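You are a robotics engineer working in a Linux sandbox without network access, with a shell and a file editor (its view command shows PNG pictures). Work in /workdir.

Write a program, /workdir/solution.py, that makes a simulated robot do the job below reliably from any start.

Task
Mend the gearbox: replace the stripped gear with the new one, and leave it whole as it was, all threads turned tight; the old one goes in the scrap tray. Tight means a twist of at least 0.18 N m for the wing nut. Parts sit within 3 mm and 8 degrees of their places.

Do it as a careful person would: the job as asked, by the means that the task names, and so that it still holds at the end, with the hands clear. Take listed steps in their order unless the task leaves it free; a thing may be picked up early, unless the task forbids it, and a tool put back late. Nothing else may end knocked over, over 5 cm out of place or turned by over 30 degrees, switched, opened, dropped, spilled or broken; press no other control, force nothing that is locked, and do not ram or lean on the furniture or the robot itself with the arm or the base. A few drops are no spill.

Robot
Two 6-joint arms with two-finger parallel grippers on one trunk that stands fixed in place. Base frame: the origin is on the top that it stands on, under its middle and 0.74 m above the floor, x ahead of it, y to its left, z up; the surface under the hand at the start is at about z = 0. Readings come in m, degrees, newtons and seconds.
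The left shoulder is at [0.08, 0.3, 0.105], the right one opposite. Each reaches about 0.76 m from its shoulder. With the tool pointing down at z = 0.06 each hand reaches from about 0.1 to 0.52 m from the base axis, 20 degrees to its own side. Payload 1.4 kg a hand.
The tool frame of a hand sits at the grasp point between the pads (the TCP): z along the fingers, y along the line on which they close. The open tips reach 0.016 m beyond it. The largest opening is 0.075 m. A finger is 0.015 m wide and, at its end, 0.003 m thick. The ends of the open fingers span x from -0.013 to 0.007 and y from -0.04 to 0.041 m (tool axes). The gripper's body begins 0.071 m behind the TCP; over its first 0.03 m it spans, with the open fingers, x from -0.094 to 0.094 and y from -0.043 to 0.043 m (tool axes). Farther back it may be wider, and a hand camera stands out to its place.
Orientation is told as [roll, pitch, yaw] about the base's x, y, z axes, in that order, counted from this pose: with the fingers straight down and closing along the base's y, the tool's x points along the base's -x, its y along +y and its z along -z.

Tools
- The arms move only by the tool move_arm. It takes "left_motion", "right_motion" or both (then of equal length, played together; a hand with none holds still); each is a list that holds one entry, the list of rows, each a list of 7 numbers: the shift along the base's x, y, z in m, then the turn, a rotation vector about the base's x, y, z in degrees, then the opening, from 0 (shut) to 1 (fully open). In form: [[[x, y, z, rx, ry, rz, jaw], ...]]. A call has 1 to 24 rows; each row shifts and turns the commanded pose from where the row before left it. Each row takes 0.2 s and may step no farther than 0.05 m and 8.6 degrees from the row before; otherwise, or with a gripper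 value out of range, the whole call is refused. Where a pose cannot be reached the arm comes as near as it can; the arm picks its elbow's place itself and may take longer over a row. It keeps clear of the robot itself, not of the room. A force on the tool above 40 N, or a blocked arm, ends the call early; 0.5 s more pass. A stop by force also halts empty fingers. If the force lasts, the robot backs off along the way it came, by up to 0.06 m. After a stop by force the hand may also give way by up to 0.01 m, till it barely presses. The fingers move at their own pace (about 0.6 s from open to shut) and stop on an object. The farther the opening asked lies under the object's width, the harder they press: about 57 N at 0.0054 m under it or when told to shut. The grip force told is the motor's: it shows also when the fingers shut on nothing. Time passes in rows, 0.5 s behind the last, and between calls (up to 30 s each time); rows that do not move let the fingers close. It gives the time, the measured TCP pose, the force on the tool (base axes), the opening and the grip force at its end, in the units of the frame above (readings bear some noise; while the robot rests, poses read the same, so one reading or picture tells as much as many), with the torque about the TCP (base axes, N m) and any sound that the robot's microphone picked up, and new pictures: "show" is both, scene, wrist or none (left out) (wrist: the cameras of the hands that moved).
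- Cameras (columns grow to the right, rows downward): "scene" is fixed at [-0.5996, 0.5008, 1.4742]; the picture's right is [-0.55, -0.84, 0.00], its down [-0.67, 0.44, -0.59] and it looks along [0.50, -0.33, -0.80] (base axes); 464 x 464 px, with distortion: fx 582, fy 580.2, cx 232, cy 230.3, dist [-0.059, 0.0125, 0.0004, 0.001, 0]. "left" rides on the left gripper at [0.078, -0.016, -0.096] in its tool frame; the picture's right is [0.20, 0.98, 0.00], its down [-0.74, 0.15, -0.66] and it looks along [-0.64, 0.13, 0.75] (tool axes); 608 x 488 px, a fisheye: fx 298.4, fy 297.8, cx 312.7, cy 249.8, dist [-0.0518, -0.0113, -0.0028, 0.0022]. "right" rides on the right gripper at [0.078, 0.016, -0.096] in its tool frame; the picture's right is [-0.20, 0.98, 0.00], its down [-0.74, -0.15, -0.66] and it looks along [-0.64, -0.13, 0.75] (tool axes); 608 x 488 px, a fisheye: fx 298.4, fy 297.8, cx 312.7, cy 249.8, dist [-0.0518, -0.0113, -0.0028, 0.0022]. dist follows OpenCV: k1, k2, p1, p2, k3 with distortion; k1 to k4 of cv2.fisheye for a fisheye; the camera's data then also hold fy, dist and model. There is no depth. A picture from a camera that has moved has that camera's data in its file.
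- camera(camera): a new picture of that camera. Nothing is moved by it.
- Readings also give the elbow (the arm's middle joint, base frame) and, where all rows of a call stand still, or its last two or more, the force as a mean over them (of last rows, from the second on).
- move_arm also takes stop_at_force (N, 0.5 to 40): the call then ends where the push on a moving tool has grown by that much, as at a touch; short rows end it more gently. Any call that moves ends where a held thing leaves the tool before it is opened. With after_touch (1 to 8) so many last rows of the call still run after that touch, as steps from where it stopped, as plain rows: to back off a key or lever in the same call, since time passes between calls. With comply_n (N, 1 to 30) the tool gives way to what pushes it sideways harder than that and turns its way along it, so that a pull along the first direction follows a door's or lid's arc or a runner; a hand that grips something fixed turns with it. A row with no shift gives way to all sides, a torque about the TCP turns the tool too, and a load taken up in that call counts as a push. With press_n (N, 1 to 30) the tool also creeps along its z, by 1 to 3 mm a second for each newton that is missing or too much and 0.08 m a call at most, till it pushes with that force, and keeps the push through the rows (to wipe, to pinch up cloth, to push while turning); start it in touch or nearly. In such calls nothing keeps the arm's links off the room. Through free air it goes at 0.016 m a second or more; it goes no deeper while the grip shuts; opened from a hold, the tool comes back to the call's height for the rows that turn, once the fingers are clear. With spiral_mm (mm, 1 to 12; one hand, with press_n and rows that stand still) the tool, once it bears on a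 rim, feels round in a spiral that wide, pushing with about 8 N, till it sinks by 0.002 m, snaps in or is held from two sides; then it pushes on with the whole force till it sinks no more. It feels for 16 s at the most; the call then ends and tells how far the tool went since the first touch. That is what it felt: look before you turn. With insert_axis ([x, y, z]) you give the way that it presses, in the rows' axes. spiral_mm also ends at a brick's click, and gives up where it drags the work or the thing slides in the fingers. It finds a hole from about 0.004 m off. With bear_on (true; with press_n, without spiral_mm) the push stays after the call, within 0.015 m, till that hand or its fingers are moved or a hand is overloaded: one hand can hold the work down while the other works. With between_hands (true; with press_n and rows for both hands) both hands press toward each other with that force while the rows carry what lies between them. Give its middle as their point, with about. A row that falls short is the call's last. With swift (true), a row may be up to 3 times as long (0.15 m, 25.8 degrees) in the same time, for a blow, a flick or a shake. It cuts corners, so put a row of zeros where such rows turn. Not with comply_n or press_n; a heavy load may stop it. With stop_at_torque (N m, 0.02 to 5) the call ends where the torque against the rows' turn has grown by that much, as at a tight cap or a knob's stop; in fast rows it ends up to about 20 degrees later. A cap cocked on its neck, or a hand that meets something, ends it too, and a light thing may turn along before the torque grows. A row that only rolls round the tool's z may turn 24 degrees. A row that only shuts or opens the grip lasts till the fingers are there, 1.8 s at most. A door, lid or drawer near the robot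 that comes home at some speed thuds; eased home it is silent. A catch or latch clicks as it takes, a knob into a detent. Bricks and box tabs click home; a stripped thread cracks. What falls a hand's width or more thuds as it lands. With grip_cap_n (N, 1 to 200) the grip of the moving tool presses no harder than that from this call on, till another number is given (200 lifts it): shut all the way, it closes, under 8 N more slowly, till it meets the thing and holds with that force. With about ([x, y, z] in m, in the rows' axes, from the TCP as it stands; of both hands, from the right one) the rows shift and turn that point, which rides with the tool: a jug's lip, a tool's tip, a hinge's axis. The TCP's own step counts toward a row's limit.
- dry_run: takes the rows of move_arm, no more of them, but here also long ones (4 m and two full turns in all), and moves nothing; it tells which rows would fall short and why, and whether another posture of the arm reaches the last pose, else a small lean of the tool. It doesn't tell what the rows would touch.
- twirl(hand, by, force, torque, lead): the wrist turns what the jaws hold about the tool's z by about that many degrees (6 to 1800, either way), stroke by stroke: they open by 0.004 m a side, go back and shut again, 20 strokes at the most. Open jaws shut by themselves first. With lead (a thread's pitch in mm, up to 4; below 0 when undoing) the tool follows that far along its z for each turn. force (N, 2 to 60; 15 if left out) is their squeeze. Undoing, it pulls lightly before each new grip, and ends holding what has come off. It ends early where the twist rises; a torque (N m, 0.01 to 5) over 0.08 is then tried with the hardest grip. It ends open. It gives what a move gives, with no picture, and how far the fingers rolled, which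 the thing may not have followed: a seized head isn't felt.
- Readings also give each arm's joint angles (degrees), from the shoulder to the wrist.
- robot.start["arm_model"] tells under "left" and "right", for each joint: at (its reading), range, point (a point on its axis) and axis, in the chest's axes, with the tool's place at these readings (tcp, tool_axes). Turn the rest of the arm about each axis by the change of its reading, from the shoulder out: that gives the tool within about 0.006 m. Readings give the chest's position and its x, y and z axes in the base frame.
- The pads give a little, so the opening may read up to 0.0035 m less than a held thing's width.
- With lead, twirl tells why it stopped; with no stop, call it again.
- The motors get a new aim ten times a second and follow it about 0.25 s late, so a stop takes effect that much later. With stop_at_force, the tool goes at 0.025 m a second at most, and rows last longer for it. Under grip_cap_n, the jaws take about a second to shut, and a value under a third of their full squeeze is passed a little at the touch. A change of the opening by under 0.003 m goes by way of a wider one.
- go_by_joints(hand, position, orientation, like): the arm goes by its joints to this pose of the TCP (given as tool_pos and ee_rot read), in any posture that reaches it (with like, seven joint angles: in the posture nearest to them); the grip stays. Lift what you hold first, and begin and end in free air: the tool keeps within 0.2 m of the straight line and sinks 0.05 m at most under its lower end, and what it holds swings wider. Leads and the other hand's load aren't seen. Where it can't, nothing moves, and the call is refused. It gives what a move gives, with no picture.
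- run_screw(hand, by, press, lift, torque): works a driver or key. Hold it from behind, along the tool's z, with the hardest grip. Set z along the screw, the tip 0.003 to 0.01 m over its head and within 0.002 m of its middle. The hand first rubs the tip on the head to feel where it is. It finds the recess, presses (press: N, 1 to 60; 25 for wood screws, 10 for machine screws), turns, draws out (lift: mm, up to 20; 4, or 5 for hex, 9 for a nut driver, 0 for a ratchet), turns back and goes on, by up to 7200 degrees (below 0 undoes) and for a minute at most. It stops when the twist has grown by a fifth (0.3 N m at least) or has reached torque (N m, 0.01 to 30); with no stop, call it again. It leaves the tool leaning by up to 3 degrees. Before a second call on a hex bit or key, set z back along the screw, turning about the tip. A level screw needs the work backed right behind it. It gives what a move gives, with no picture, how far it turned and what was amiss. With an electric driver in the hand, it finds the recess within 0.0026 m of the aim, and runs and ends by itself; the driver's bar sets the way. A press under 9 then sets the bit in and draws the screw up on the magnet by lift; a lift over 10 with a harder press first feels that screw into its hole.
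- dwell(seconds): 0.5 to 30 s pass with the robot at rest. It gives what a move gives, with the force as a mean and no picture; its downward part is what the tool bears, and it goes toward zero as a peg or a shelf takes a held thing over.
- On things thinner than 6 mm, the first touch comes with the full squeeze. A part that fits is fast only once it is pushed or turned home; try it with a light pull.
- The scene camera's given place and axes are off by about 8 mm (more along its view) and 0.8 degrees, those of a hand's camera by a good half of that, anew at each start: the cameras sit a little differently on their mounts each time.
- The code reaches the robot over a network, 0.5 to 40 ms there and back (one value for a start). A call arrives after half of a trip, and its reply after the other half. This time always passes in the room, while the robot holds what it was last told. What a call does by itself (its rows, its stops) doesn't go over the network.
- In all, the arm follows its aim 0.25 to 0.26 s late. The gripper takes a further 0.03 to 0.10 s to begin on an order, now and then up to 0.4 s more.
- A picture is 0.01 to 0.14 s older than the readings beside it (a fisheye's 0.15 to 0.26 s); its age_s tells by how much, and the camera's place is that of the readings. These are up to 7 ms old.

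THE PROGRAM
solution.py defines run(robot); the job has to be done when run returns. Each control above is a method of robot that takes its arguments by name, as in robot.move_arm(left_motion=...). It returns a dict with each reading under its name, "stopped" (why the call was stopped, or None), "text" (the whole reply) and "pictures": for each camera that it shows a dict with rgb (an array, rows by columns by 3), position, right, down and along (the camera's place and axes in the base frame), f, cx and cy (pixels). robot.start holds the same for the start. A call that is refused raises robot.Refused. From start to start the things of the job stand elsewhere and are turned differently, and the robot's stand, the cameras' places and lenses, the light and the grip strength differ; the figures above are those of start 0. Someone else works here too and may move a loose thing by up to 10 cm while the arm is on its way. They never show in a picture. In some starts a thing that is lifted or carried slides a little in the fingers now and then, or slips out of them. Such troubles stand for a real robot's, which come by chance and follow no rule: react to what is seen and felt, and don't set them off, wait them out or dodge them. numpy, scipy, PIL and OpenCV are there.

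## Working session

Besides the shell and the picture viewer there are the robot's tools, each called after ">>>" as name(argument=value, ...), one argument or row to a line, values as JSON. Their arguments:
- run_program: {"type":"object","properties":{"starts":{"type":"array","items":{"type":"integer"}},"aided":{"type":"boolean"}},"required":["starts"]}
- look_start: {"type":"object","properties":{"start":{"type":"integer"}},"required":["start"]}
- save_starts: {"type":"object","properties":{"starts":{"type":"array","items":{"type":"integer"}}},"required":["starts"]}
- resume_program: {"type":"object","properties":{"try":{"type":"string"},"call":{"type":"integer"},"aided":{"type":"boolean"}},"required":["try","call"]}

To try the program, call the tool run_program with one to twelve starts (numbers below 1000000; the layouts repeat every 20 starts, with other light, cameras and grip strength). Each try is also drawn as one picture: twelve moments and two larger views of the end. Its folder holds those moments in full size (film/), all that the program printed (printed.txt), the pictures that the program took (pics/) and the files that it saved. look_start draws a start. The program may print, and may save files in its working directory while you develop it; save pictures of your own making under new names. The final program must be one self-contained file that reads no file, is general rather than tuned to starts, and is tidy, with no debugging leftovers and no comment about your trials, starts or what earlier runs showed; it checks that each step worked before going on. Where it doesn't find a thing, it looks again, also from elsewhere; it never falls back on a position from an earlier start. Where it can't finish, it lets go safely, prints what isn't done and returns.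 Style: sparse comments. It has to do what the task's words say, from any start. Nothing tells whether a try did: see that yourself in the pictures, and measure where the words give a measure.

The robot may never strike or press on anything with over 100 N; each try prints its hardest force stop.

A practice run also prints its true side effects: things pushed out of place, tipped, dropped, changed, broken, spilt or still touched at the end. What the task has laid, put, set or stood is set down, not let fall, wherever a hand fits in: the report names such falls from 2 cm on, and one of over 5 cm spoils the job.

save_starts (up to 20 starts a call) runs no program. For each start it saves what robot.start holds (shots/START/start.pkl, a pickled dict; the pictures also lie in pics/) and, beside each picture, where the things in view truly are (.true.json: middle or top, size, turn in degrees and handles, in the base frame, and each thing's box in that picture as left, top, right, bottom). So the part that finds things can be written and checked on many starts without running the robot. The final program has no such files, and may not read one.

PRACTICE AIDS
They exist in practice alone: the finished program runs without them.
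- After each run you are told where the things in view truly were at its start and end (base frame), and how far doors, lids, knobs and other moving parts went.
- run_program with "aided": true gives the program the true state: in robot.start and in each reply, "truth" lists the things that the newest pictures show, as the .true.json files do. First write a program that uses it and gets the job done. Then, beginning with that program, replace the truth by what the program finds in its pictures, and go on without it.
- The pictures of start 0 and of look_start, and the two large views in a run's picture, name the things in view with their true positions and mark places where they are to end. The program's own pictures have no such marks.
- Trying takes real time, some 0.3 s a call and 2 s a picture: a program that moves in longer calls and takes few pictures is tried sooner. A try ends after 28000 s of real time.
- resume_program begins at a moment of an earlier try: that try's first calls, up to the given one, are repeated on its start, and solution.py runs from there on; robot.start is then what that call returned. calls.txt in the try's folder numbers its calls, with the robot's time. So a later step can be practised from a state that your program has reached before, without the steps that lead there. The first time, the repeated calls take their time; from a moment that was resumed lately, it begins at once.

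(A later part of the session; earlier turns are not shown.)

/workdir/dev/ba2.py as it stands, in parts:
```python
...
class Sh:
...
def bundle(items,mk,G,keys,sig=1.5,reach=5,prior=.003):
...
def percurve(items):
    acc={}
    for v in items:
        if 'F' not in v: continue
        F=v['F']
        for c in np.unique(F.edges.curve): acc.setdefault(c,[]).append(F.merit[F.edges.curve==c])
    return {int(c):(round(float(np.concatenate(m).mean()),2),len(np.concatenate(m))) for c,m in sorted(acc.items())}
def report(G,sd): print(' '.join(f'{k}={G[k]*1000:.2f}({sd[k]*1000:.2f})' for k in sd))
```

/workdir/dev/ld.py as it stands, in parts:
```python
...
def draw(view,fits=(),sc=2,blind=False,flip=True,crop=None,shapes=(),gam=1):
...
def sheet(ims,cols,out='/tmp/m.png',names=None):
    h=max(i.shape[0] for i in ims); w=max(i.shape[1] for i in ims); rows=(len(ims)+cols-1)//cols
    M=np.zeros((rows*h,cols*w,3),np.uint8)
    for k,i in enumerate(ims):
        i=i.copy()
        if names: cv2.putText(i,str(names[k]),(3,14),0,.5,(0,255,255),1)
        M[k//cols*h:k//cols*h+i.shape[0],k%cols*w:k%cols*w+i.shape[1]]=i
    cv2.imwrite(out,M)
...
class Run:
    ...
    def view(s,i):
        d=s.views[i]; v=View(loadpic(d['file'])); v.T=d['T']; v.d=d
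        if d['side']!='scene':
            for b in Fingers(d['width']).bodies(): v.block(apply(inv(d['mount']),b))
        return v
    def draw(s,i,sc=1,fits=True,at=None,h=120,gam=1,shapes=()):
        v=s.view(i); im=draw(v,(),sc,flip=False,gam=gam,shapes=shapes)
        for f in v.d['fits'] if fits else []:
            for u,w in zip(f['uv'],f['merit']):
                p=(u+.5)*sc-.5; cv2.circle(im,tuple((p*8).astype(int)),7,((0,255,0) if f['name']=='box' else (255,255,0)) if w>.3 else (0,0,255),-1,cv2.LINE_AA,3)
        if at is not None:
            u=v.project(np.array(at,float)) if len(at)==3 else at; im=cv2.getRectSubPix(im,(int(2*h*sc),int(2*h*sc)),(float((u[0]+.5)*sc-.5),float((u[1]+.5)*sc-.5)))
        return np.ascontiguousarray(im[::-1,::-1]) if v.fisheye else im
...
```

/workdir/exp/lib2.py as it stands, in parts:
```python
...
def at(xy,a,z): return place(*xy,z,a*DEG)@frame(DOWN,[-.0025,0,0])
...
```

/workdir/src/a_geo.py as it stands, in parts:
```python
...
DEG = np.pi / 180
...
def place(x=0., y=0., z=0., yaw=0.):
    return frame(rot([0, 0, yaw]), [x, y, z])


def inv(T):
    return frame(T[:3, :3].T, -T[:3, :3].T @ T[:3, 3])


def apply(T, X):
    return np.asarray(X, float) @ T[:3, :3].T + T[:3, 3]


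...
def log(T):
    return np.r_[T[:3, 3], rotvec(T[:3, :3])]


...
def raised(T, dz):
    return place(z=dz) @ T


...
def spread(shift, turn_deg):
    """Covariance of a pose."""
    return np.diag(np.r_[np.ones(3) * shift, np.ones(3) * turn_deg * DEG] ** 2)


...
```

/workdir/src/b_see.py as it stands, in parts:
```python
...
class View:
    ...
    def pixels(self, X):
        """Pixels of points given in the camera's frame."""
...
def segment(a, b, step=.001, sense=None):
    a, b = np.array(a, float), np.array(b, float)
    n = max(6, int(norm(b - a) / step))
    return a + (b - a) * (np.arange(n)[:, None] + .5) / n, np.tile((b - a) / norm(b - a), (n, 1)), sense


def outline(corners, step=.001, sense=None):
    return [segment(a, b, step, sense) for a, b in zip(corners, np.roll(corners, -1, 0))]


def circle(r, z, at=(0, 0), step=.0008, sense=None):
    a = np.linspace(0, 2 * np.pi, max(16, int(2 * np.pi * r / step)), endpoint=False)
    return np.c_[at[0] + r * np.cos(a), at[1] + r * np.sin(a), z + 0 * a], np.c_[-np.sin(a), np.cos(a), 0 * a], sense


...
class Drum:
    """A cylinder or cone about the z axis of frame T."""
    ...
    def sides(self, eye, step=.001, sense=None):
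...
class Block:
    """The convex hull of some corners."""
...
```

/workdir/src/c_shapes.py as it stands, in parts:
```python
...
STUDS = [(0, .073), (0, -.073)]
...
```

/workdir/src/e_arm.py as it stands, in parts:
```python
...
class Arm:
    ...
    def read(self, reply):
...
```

View /tmp/m.png

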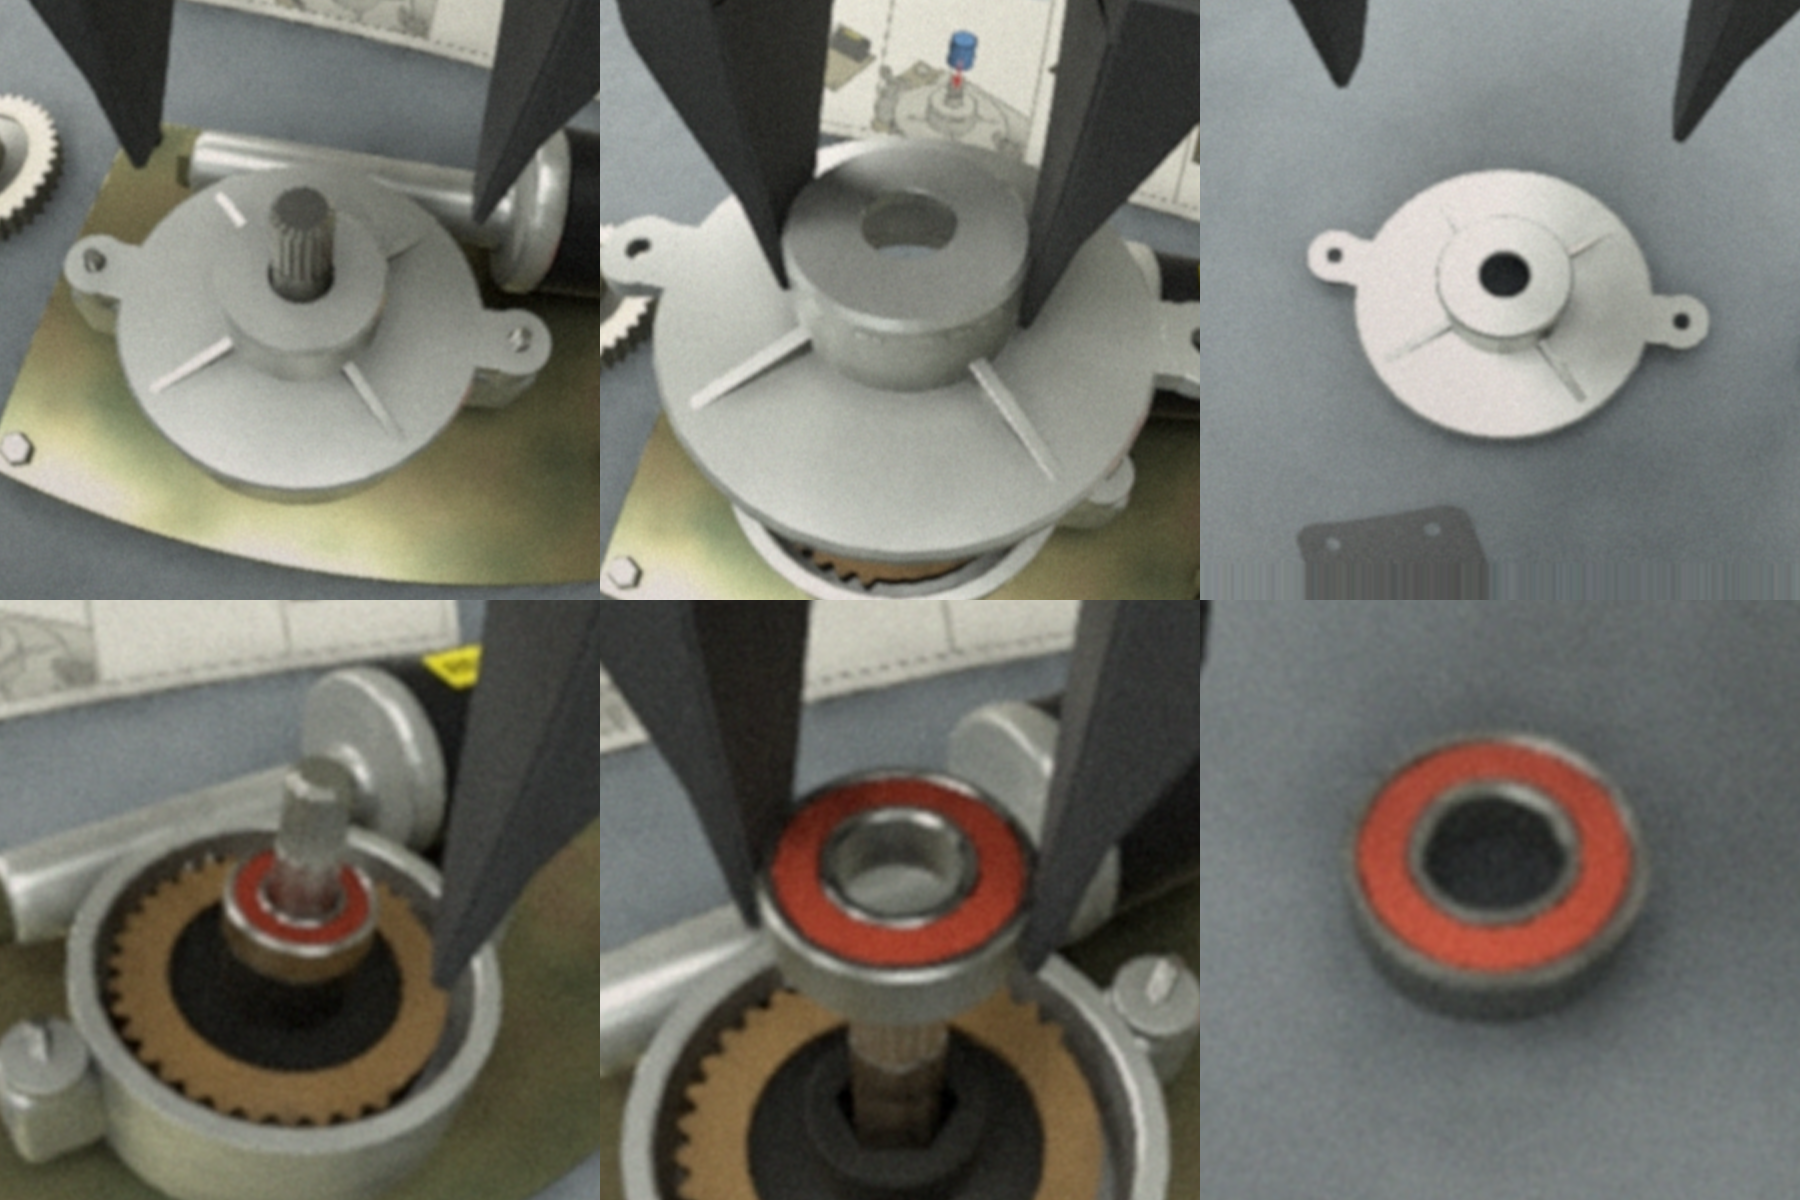

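```bash
cd /workdir; cat > /tmp/a.py <<'E'
exec(open('dev/ld.py').read())
R=Run('009_start2')
for i,v in enumerate(R.views): print(i,v['n'],v['side'],v['T'][:3,3].round(3),round(v['width'],4),end=' | ')
S=Run('006_start2'); print()
for i,v in enumerate(S.views): print(i,v['n'],v['side'],v['T'][:3,3].round(3),round(v['width'],4),end=' | ')
def tcp(R,i,o=(0,0,.01)): v=R.views[i]; return apply(v['T']@inv(v['mount']),o)
g=(-.024,.199,.008)
ims=[R.draw(1,4,False,tcp(R,1),50),R.draw(2,4,False,tcp(R,2),50),R.draw(3,5,False,g,40),R.draw(4,5,False,g,40),R.draw(5,5,False,g,40),R.draw(6,5,False,g,40),R.draw(10,5,False,(0,-.073,.07),40),R.draw(11,4,False,(0,-.073,.07),50),R.draw(13,4,False,tcp(R,13),50),R.draw(15,5,False,(-.041,-.141,.02),40),R.draw(16,5,False,(-.041,-.141,.02),40),R.draw(8,5,False,(0,.073,.065),40)]
sheet(ims,4)
E
python /tmp/a.py
```

```text
0 161 left [-0.004 -0.011  0.188] 0.0363 | 1 163 left [-0.005 -0.011  0.208] 0.0363 | 2 166 left [-0.088  0.148  0.129] 0.0363 | 3 171 left [-0.084  0.145  0.144] 0.0604 | 4 173 left [-0.106  0.215  0.15 ] 0.0604 | 5 175 left [-0.037  0.136  0.149] 0.0604 | 6 177 left [-0.034  0.273  0.158] 0.0604 | 7 180 left [-0.079  0.094  0.223] 0.0604 | 8 182 left [-0.079  0.041  0.198] 0.0604 | 9 186 right [-0.1   -0.166  0.226] 0.0521 | 10 188 right [-0.087 -0.054  0.206] 0.0521 | 11 190 right [-0.086 -0.051  0.177] 0.0521 | 12 246 right [ 0.066 -0.133  0.198] 0.0139 | 13 248 right [ 0.067 -0.13   0.218] 0.0139 | 14 251 right [-0.101 -0.202  0.144] 0.0139 | 15 256 right [-0.1   -0.201  0.162] 0.0597 | 16 258 right [-0.101 -0.206  0.234] 0.0597 | 
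0 3 right [-0.118 -0.16   0.259] 0.0749 | 1 5 right [-0.189 -0.086  0.245] 0.0749 | 2 7 right [-0.049 -0.199  0.243] 0.0749 | 3 9 right [-0.13  -0.158  0.224] 0.0749 | 4 13 left [-0.146  0.106  0.259] 0.0749 | 5 15 left [-0.095  0.16   0.243] 0.0749 | 6 17 left [-0.188  0.03   0.245] 0.0749 | 7 19 left [-0.11   0.07   0.222] 0.0749 | 8 21 left [-0.072  0.041  0.24 ] 0.0449 | 9 29 left [-0.074  0.04   0.199] 0.0449 | 10 39 left [-0.073  0.039  0.199] 0.0254 | 11 41 left [-0.074  0.04   0.245] 0.0254 | 12 44 left [-0.119  0.254  0.128] 0.0254 | 13 49 left [-0.117  0.25   0.112] 0.0492 | 14 51 left [-0.119  0.255  0.157] 0.0495 | 15 54 left [-0.086  0.101  0.221] 0.0495 | 
```

View /tmp/m.png

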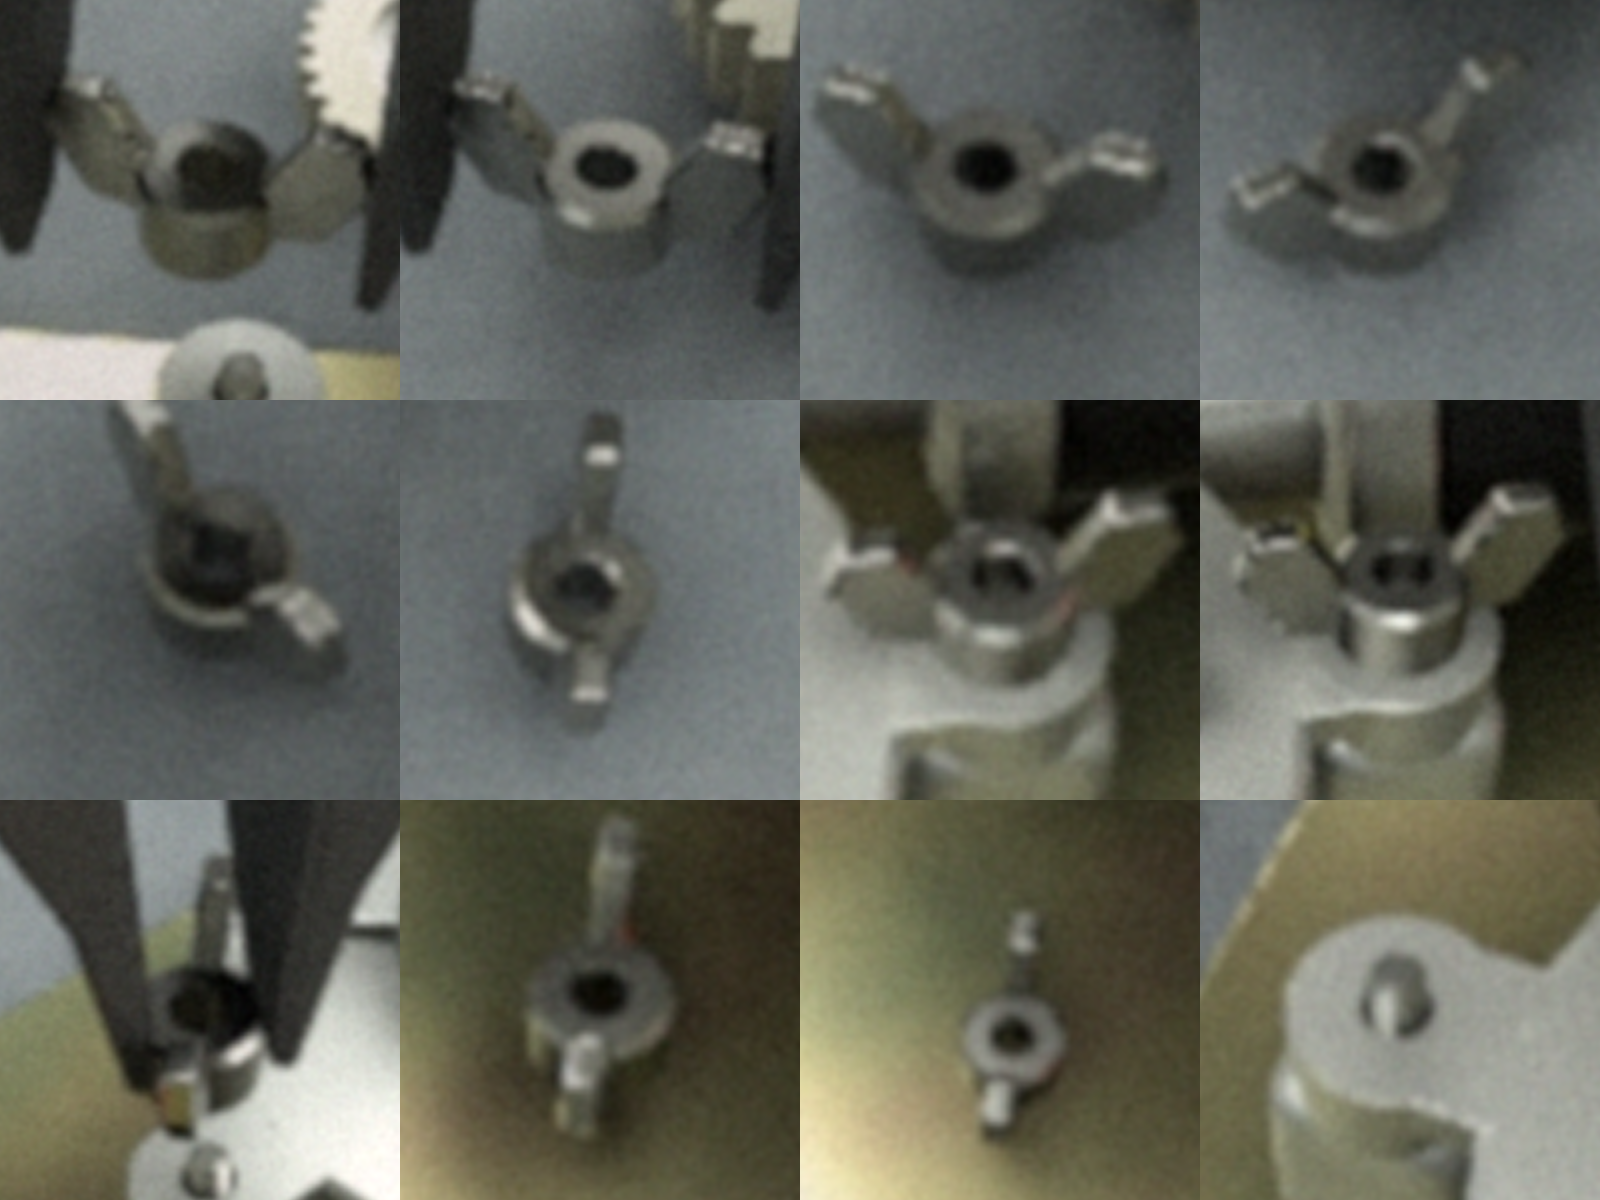

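```bash
cd /workdir; cat > /tmp/a.py <<'E'
exec(open('dev/ld.py').read()); exec(open('dev/ba2.py').read())
R=Run('012_start2'); Q=Run('011_start2')
def item(R,i,P,s=(.002,.5),pre=None,mk=None,G=None,others=()):
    v=R.view(i); C=inv(v.T)@P; it=dict(view=v,C=C,C0=C,W=np.linalg.inv(spread(*s)),others=others)
    return it
def hexagon(r,z,step=.0007,sense=None): return outline([[r*np.cos(a),r*np.sin(a),z] for a in np.arange(6)*60*DEG],step,sense)
def teeth(G):
    out=[]
    for a in np.arange(40)*9*DEG+G['ph']*20:
        P=[[r*np.cos(a+b),r*np.sin(a+b),G['rz']] for r,b in ((G['r0'],-G['w0']/.047),(G['r1'],-G['w1']/.05),(G['r1'],G['w1']/.05),(G['r0'],G['w0']/.047))]
        out+=[segment(P[0],P[1],.0005),segment(P[2],P[3],.0005)]
    return out
G=dict(ri=.0325,rz=.016,hr=.0194,hz=.036,hx=.0135,sr=.0195,wz=.014,ro=.0485)
def mk(G,v):
    hub=Drum(G['sr'],G['wz'],G['hz']-.001)
    def cu(eye): return [circle(G['ri'],G['rz'],step=.001),circle(G['hr'],G['hz'],step=.0007),*hub.sides(eye,.0007),circle(G['sr'],G['wz']),circle(G['ro'],G['rz'],step=2*np.pi*G['ro']/200.5),*hexagon(G['hx'],G['hz'])]
    return Sh(cu,[hub,Drum(.047,0,G['wz'])])
tr=[t for t in R.views[9]['truth'] if t['name']=='new gear'][0]; print(tr)
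P=place(tr['centre'][0]-.31,tr['centre'][1]-.1,0,(tr['yaw']-0)*DEG)
items=[item(R,i,P,([.001,.001,.0005],[.3,.3,30])) for i in (7,8,9)]
sh=[(R,10),(R,11),(R,12),(Q,11),(Q,12),(Q,13)]
for r,i in sh[:4]: items.append(item(r,i,place(0,0,.033,0),([.001,.001,.0005],[.5,.5,30]),others=[([Drum(.0085,.05,.121)]+([Drum(.02,.069,.081)] if r is Q else []),inv(r.views[i]['T']),.0003)]))
keys=['ri','rz','hr','hx','sr','wz','ro']
for sig in (4,4,3,3,2,2,1.5,1.2,1.2,1.2): s,sd=bundle(items,mk,G,keys,sig,int(2*sig+2))
print(s); report(G,sd); print(percurve(items)); 
for v in items: print(log(v['view'].T@v['C'])*[1e3,1e3,1e3,57.3,57.3,57.3],round(v['sc'],2))
sheet([draw(v['view'],[v['F']],2.5,crop=(v['view'].pixels(apply(v['C'],[0,0,.02])),100)) for v in items[:6]],3)
E
python /tmp/a.py
```

```text
{'name': 'new gear', 'centre': [0.371, 0.293, 0.018], 'size': [0.1, 0.098, 0.036], 'yaw': 7.0, 'tilt': 0, 'foot_top_z': [0.0, 0.036]}
0.6497762343799236
ri=34.11(0.08) rz=16.07(0.16) hr=19.24(0.09) hx=12.94(0.11) sr=18.90(0.09) wz=13.86(0.25) ro=49.99(0.11)
{0: (0.88, 590), 1: (0.46, 415), 2: (0.67, 71), 3: (0.54, 66), 4: (0.74, 245), 5: (0.51, 606), 6: (0.74, 21), 7: (0.84, 23), 8: (0.87, 42), 9: (0.7, 42), 10: (0.78, 42), 11: (0.78, 38)}
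[ 62.8939 194.1664   0.5312   0.175    0.0256  35.3185] 0.71
[ 64.5049 193.9067   1.3635  -0.0505   0.0449  33.789 ] 0.64
[ 62.5342 193.043    0.2132   0.0988   0.0851  35.0344] 0.72
[-0.0114  0.431  32.8022 -0.1218  0.0776 -0.4846] 0.66
[ 0.6863 -0.3424 32.8713 -0.3765  0.4004 -0.2918] 0.6
[-0.008   0.8487 33.2305 -0.2625  0.4536 -0.7477] 0.63
[ 0.2289 -0.5293 32.7204  0.116   0.223  -0.1732] 0.6
```

View /tmp/m.png

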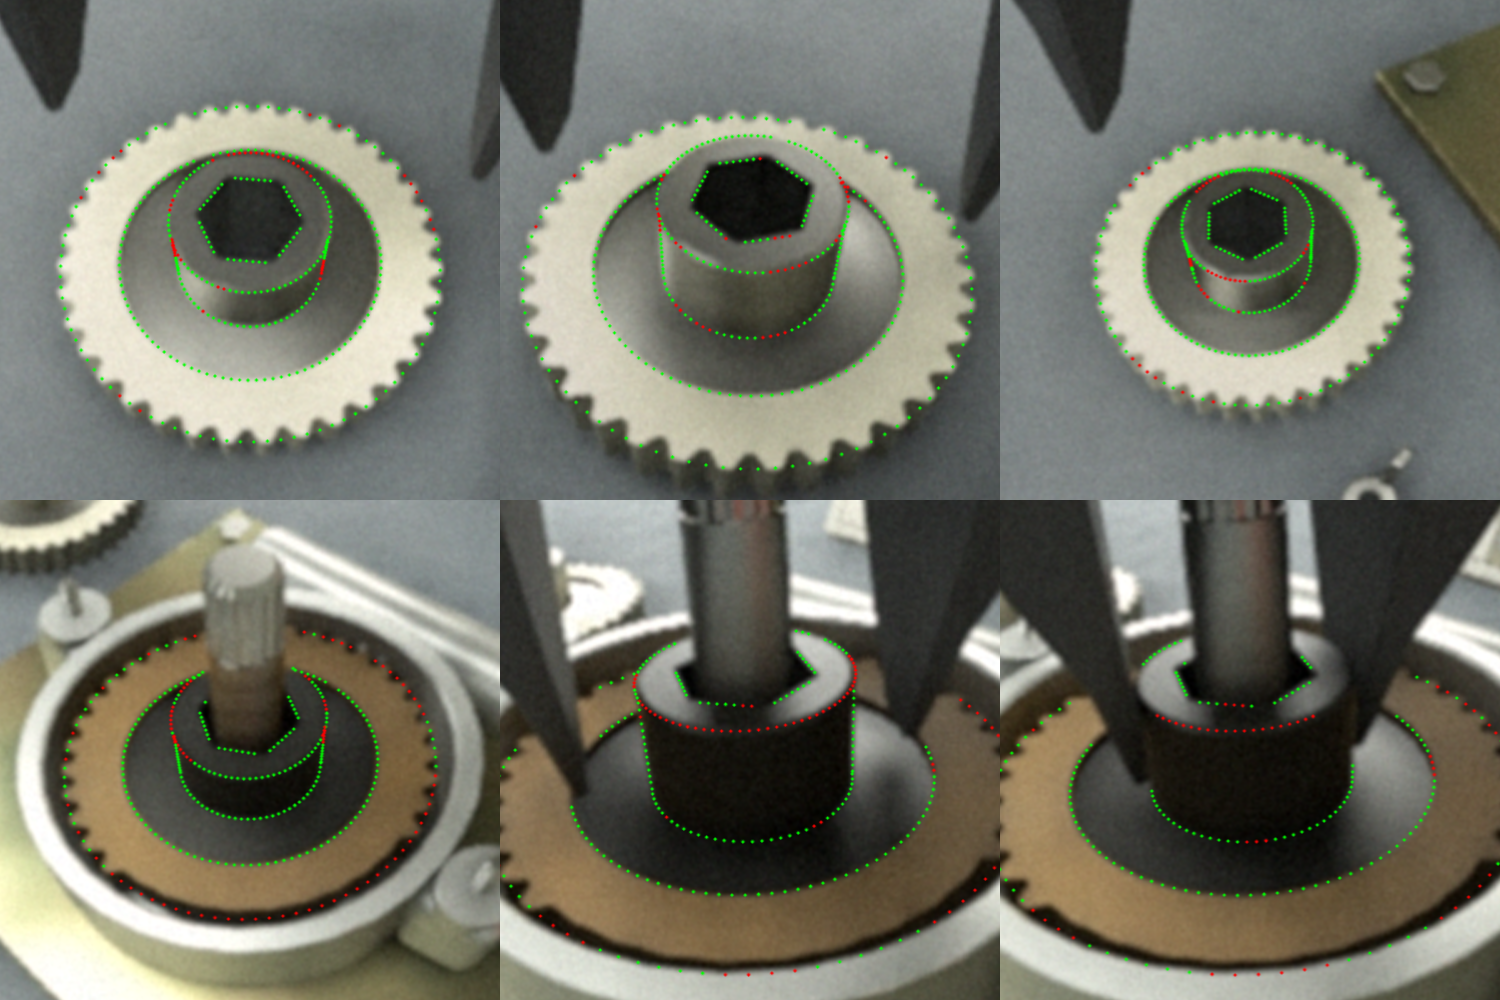

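```bash
cd /workdir; cat >> dev/ba2.py <<'E'
def item(R,i,P,s=(.002,.5),occ=()):
    v=R.view(i); C=inv(v.T)@P
    return dict(view=v,C=C,C0=C,W=np.linalg.inv(spread(*s)),others=[(occ,inv(v.T),.0003)] if occ else (),id=(R.dir[-10:],i))
def toolof(R,i): v=R.views[i]; return v['T']@inv(v['mount'])
def go(items,mk,G,keys,sigs=(4,4,3,3,2,2,1.5,1.2,1.2,1.2),z=.02,h=100,sc=2.5,cols=3,show=6):
    for sig in sigs[:3]: bundle(items,mk,G,[],sig,int(2*sig+2))
    for sig in sigs: s,sd=bundle(items,mk,G,keys,sig,int(2*sig+2))
    print(s); report(G,sd); print(percurve(items))
    for v in items: print(v['id'],(log(v['view'].T@v['C'])*[1e3,1e3,1e3,57.3,57.3,57.3]).round(1),round(v['sc'],2))
    sheet([draw(v['view'],[v['F']],sc,crop=(v['view'].pixels(apply(v['C'],[0,0,z])),h)) for v in items[:show]],cols)
def arc(r,z,at,a0,a1,step=.0008,sense=None):
    a=np.linspace(a0,a1,int(abs(a1-a0)*r/step)); return np.c_[at[0]+r*np.cos(a),at[1]+r*np.sin(a),z+0*a],np.c_[-np.sin(a),np.cos(a),0*a],sense
E
cat > /tmp/a.py <<'E'
exec(open('dev/ld.py').read()); exec(open('dev/ba2.py').read())
R=Run('012_start2'); Q=Run('011_start2'); N=Run('009_start2')
G=dict(r=.061,z=.0065,br=.0257,bz=.0307,hr=.01,lr=.012,lh=.0036,lw=.009,fz=.0075,sr=.0255,ly=.073)
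def mk(G,v):
    boss=Drum(G['sr'],G['z'],G['bz']-.001)
    def cu(eye):
        out=[arc(G['r'],G['z'],(0,0),-78*DEG,78*DEG,.0012),arc(G['r'],G['z'],(0,0),102*DEG,258*DEG,.0012),circle(G['br'],G['bz']),circle(G['hr'],G['bz'],step=.0006),*boss.sides(eye,.0008),circle(G['sr'],G['fz'])]
        for s in (1,-1): out+=[arc(G['lr'],G['z'],(0,s*G['ly']),s*90*DEG-2,s*90*DEG+2,.0006),circle(G['lh'],G['z'],(0,s*G['ly']),.0005)]
        return out
    return Sh(cu,[boss])
shaft=[Drum(.0085,.05,.121)]; studs=[Drum(.003,.05,.07,place(*s)) for s in STUDS]
P0=place(z=.056); grip=inv(toolof(Q,2))@P0; Pt=place(-.174,.378,0,60*DEG)
T=([.001,.001,.0003],[.3,.3,1])
items=[item(Q,0,P0,T,shaft+studs),item(Q,1,P0,T,shaft+studs),item(Q,4,toolof(Q,4)@grip),item(Q,6,toolof(Q,6)@grip)]+[item(Q,i,toolof(Q,7)@grip if i==7 else None or place(*(toolof(Q,7)@grip)[:2,3],.0,60*DEG),(.003,1)) for i in (9,8,7)]+[item(Q,2,P0,T,shaft+studs),item(Q,5,toolof(Q,5)@grip),item(N,7,P0,T,shaft+studs),item(N,8,P0,T,shaft+studs),item(N,16,P0,T,shaft+studs)]
go(items,mk,G,['r','z','br','bz','hr','lr','lh','fz','sr'],h=170,sc=1.5)
E
python /tmp/a.py
```

```text
0.5889967184421431
r=60.38(0.08) z=8.00(0.21) br=25.43(0.07) bz=31.14(0.22) hr=9.25(0.07) lr=12.12(0.07) lh=3.56(0.07) fz=8.20(0.33) sr=25.43(0.09)
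{0: (0.65, 524), 1: (0.53, 757), 2: (0.45, 839), 3: (0.52, 416), 4: (0.42, 91), 5: (0.55, 86), 6: (0.54, 478), 7: (0.82, 418), 8: (0.73, 169), 9: (0.8, 456), 10: (0.72, 186)}
('011_start2', 0) [-0.2 -0.3 55.9 -0.   0.1 -0.2] 0.52
('011_start2', 1) [-0.5 -0.1 56.1  0.1 -0.1 -0.2] 0.6
('011_start2', 4) [  2.4  -1.2 130.6   0.3  -0.1  -0.7] 0.57
('011_start2', 6) [-170.6  384.7  116.4    0.7    0.3   59.7] 0.57
('011_start2', 9) [-172.1  378.9    3.8   -0.6    0.5   59.6] 0.72
('011_start2', 8) [-171.   382.6    3.1    0.1    0.    59.7] 0.71
('011_start2', 7) [-171.   383.7    3.1    0.3   -0.3   60. ] 0.64
('011_start2', 2) [-0.3  0.1 56.4  0.1 -0.  -0.5] 0.58
('011_start2', 5) [-29.9 149.5 131.5   0.9   0.1   9.3] 0.53
('009_start2', 7) [-0.4  0.3 56.1 -0.   0.  -0.1] 0.53
('009_start2', 8) [-0.3  0.4 55.8  0.1  0.1  0.2] 0.56
('009_start2', 16) [-2.4 -5.1 55.6  0.4 -0.1 -0.3] 0.52
```

View /tmp/m.png

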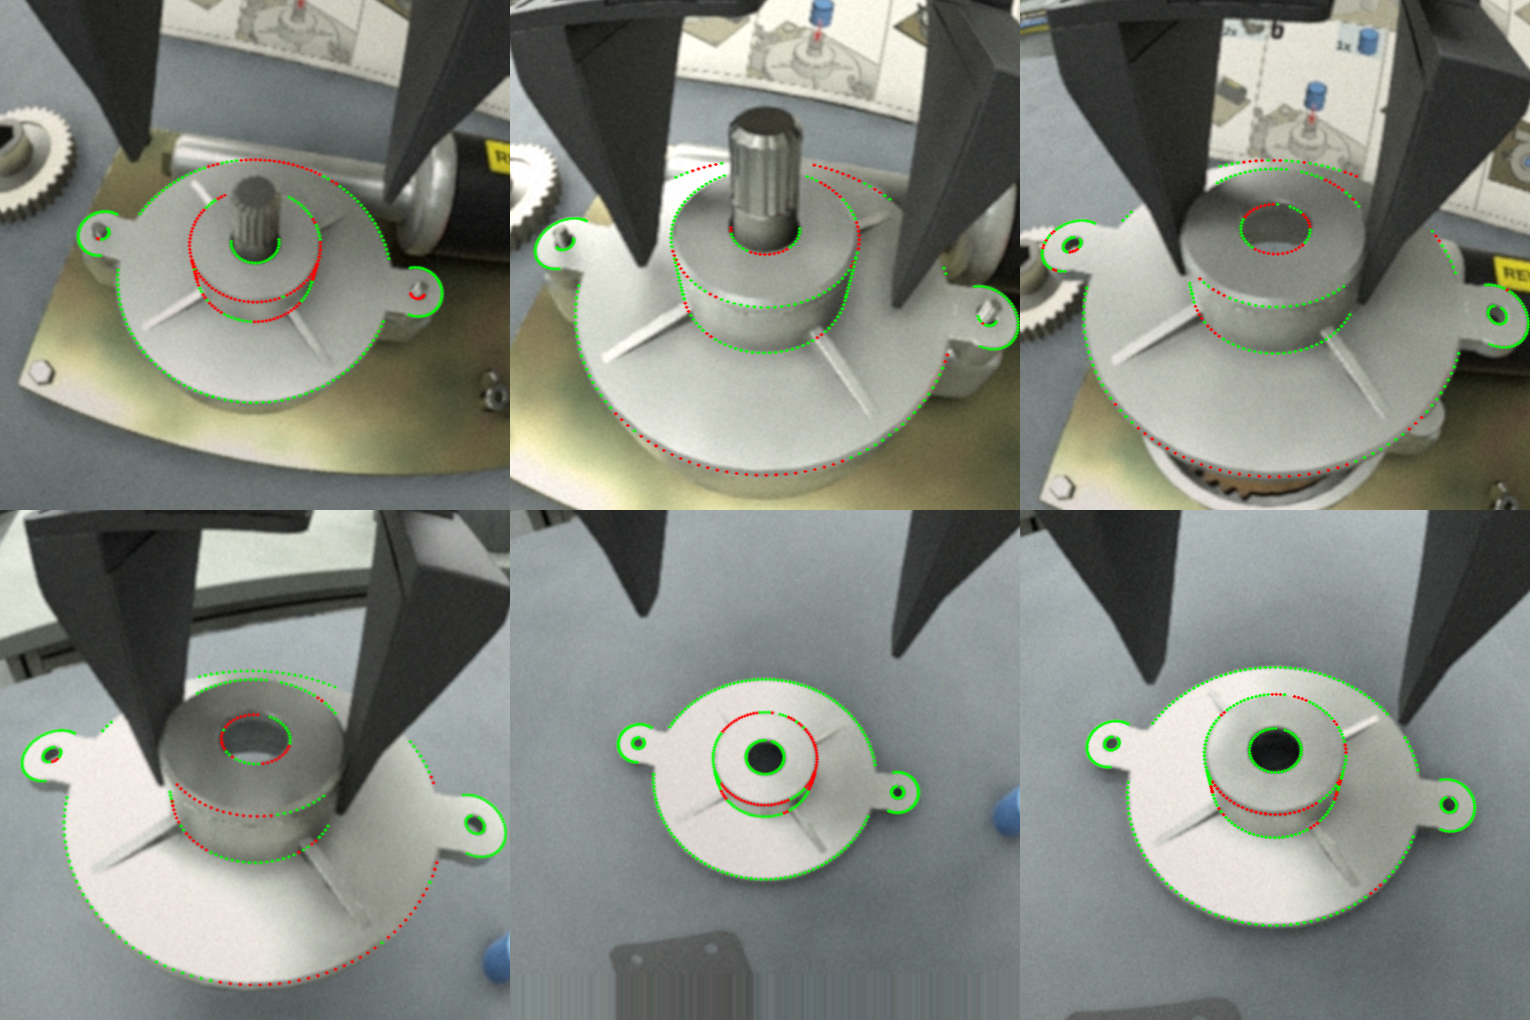

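```bash
cd /workdir; cat > /tmp/a.py <<'E'
exec(open('dev/ld.py').read()); exec(open('dev/ba2.py').read())
R=Run('012_start2'); Q=Run('011_start2'); N=Run('009_start2'); S=Run('006_start2')
G=dict(ro=.0178,ri=.011,z=.0118,sr=.02,bz=.0005)
def mk(G,v):
    d=Drum(G['sr'],.001,.011)
    def cu(eye): return [circle(G['ro'],G['z'],step=.0006,sense=(0,0,-1.3)),circle(G['ri'],G['z'],step=.0006,sense=(0,0,1.3)),*d.sides(eye,.0006),circle(G['sr'],G['bz'],step=.0008)]
    return Sh(cu,[d])
shaft=[Drum(.0085,.05,.121)]
P0=place(z=.069); grip=inv(toolof(R,1))@P0; Pt=toolof(R,4)@grip
T=([.001,.001,.0003],[.3,.3,1])
items=[item(Q,11,P0,T,shaft),item(R,1,P0,T,shaft),item(R,2,toolof(R,2)@grip,(.001,1)),item(R,3,toolof(R,3)@grip,(.001,1)),item(R,4,Pt,(.002,1)),item(R,5,Pt,(.002,1)),item(R,0,P0,T,shaft),item(R,6,Pt,(.003,1))]+[item(Q,i,P0,T,shaft) for i in (10,12,13,14)]
go(items,mk,G,['ro','ri','z','sr','bz'],z=.006,h=65,sc=2,cols=6); a=cv2.imread('/tmp/m.png')
G=dict(tr=.012,z=.032,sr=.0135,br=.0135,bz=0.)
def mk(G,v):
    d=Drum(G['br'],0.,.030,top=G['sr'])
    def cu(eye): return [circle(G['tr'],G['z'],step=.0006),*d.sides(eye,.0007),circle(G['br'],G['bz'],step=.0007)]
    return Sh(cu,[d])
P0=place(z=.092); grip=inv(toolof(S,10))@P0; Pt=toolof(S,13)@grip
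items=[item(S,8,P0,T),item(S,9,P0,T),item(S,11,toolof(S,11)@grip,(.001,1)),item(S,12,toolof(S,12)@grip,(.001,1)),item(S,13,Pt,(.002,1)),item(S,14,Pt,(.002,1)),item(S,10,P0,T)]+[item(S,i,P0,T) for i in (3,5,6,7)]
go(items,mk,G,['tr','z','sr','br','bz'],z=.016,h=65,sc=2,cols=6); b=cv2.imread('/tmp/m.png')
G=dict(hr=.003,z=.01,tr=.007,br=.0075,x0=.0072,z0=.01,x1=.012,z1=.02,x2=.0165,z2=.02,x3=.019,z3=.015,x4=.014,z4=.005,x5=.0075,z5=.003,t=.0015)
def mk(G,v):
    d=Drum(G['br'],0.,G['z'],top=G['tr']); W=[[G[f'x{i}'],G[f'z{i}']] for i in range(6)]
    def cu(eye):
        out=[circle(G['hr'],G['z'],step=.0004,sense=(1,0,0)),circle(G['tr'],G['z'],step=.0005),*d.sides(eye,.0005),circle(G['br'],0,step=.0005)]
        for s in (1,-1):
            for f in (1,-1):
                P=[[f*G['t'],s*x,z] for x,z in W]; out+=[segment(a,b,.0005) for a,b in zip(P,P[1:])]
        return out
    return Sh(cu,[d]+[Block([[f*G['t'],s*x,z] for x,z in W for f in (1,-1)]) for s in (1,-1)])
Pn=place(-.0215,.2,0,25*DEG); Pp=place(-.041,-.141,.0106,-50*DEG)
L=([.003,.003,.002],[.5,.5,10])
items=[item(N,3,Pn,L),item(N,4,Pn,L),item(N,6,Pn,L),item(N,10,place(0,-.073,.063),T),item(N,11,place(0,-.073,.063),T),item(N,15,Pp,L),item(N,5,Pn,L),item(N,16,Pp,L),item(N,2,toolof(N,2)@inv(toolof(N,3))@raised(Pn,.031),L)]+[item(S,i,place(0,s*.073,.063),T,[Drum(.0257,.06,.087),Drum(.0135,.09,.124)]) for i in (8,9,10) for s in (1,)]
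go(items,mk,G,list(G),z=.01,h=43,sc=3,cols=6,show=12); c=cv2.imread('/tmp/m.png')
sheet([a,b,c[:258],c[258:]],1)
E
python /tmp/a.py
```

```text
0.31353143415960766
ro=20.42(0.11) ri=7.74(0.29) z=12.56(0.41) sr=19.87(0.13) bz=1.38(0.45)
{0: (0.17, 981), 1: (0.09, 190), 2: (0.66, 54), 3: (0.43, 54), 4: (0.58, 408)}
('011_start2', 11) [-0.2 -0.5 69.  -0.  -0.   0. ] 0.5
('012_start2', 1) [ 0.1 -0.3 69.   0.   0.   0. ] 0.66
('012_start2', 2) [  0.7   0.2 130.   -0.1  -0.2  -0.2] 0.16
('012_start2', 3) [ 58.7 336.4 120.2   0.4  -0.8  59.3] 0.2
('012_start2', 4) [ 57.3 343.1   5.6   2.1  -1.   59.3] 0.13
('012_start2', 5) [ 56.7 341.8   6.3   1.9  -0.9  59.3] 0.13
('012_start2', 0) [ 0.3 -0.2 69.  -0.   0.1 -0. ] 0.5
('012_start2', 6) [ 57.  340.7   6.1   2.1  -1.   59.3] 0.18
('011_start2', 10) [-0.2 -0.3 69.  -0.  -0.   0. ] 0.47
('011_start2', 12) [ 1.2  0.2 69.  -0.   0.  -0. ] 0.12
('011_start2', 13) [-0.1 -0.5 69.1 -0.  -0.   0. ] 0.48
('011_start2', 14) [-0.7  0.4 68.9 -0.  -0.  -0. ] 0.24
0.7969664766014898
tr=13.52(0.07) z=32.10(0.29) sr=13.46(0.14) br=13.61(0.12) bz=1.49(0.41)
{0: (0.78, 621), 1: (0.71, 152), 2: (0.82, 144), 3: (0.81, 295)}
('006_start2', 8) [-0.2 -0.  92.  -0.   0.   0. ] 0.86
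('006_start2', 9) [-0.1 -0.  92.  -0.  -0.   0. ] 0.83
('006_start2', 11) [ -0.3   0.2 138.8  -0.4  -0.4   0.1] 0.85
('006_start2', 12) [-49.2 299.5  20.9   0.   -0.4  61.2] 0.93
('006_start2', 13) [-49.5 297.9   3.5  -1.2   0.   62.4] 0.42
('006_start2', 14) [-50.8 298.3   3.3  -0.7   0.2  62.4] 0.74
('006_start2', 10) [-0.1  0.1 92.   0.  -0.   0. ] 0.92
('006_start2', 3) [ 0. -0. 92. -0.  0. -0.] 0.76
('006_start2', 5) [-0.   0.  92.  -0.  -0.1  0. ] 0.75
('006_start2', 6) [ 0.4  0.  92.  -0.1  0.  -0. ] 0.84
('006_start2', 7) [-0.   0.1 92.  -0.  -0.   0. ] 0.85
0.5341023912149998
hr=1.07(0.21) z=9.30(0.41) tr=7.54(0.09) br=7.56(0.16) x0=5.65(1.55) z0=10.82(2.58) x1=11.09(0.38) z1=20.02(0.59) x2=17.32(0.49) z2=19.75(0.62) x3=18.86(0.33) z3=14.55(0.75) x4=13.80(0.61) z4=5.05(0.95) x5=7.49(2.86) z5=2.95(1.24) t=1.78(0.06)
{0: (0.28, 84), 1: (0.42, 381), 2: (0.53, 46), 3: (0.52, 58), 4: (0.6, 230), 5: (0.64, 104), 6: (0.46, 44), 7: (0.49, 24), 8: (0.44, 26), 9: (0.22, 10), 10: (0.53, 100), 11: (0.69, 44), 12: (0.74, 30), 13: (0.74, 73), 14: (0.77, 39), 15: (0.53, 102), 16: (0.4, 48), 17: (0.67, 28), 18: (0.64, 25), 19: (0.53, 12), 20: (0.55, 102), 21: (0.74, 47), 22: (0.38, 30), 23: (0.69, 77), 24: (0.56, 41)}
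('009_start2', 3) [-23.7 201.    0.7  -0.    0.1  24. ] 0.67
('009_start2', 4) [-21.6 200.5  -0.4  -0.    0.1  23.9] 0.61
('009_start2', 6) [-22.7 200.3  -0.5  -0.    0.1  23.4] 0.46
('009_start2', 10) [ -0.  -73.2  63.   -0.   -0.   -0.2] 0.63
('009_start2', 11) [  0.8 -73.2  63.   -0.    0.   -0. ] 0.63
('009_start2', 15) [ -42.  -141.5   11.5    0.1    0.1  -50.9] 0.56
('009_start2', 5) [-21.4 202.1   0.7  -0.1   0.1  25.1] 0.57
('009_start2', 16) [ -40.4 -141.6   10.2    0.     0.   -58.1] 0.34
('009_start2', 2) [-25.2 202.   14.2   0.5   1.3  39.1] 0.23
('006_start2', 8) [-0.1 73.5 63.  -0.  -0.  -0.2] 0.59
('006_start2', 9) [ 0.3 73.3 63.  -0.  -0.   0.1] 0.57
('006_start2', 10) [ 0.5 73.4 63.   0.  -0.  -0.1] 0.55
```

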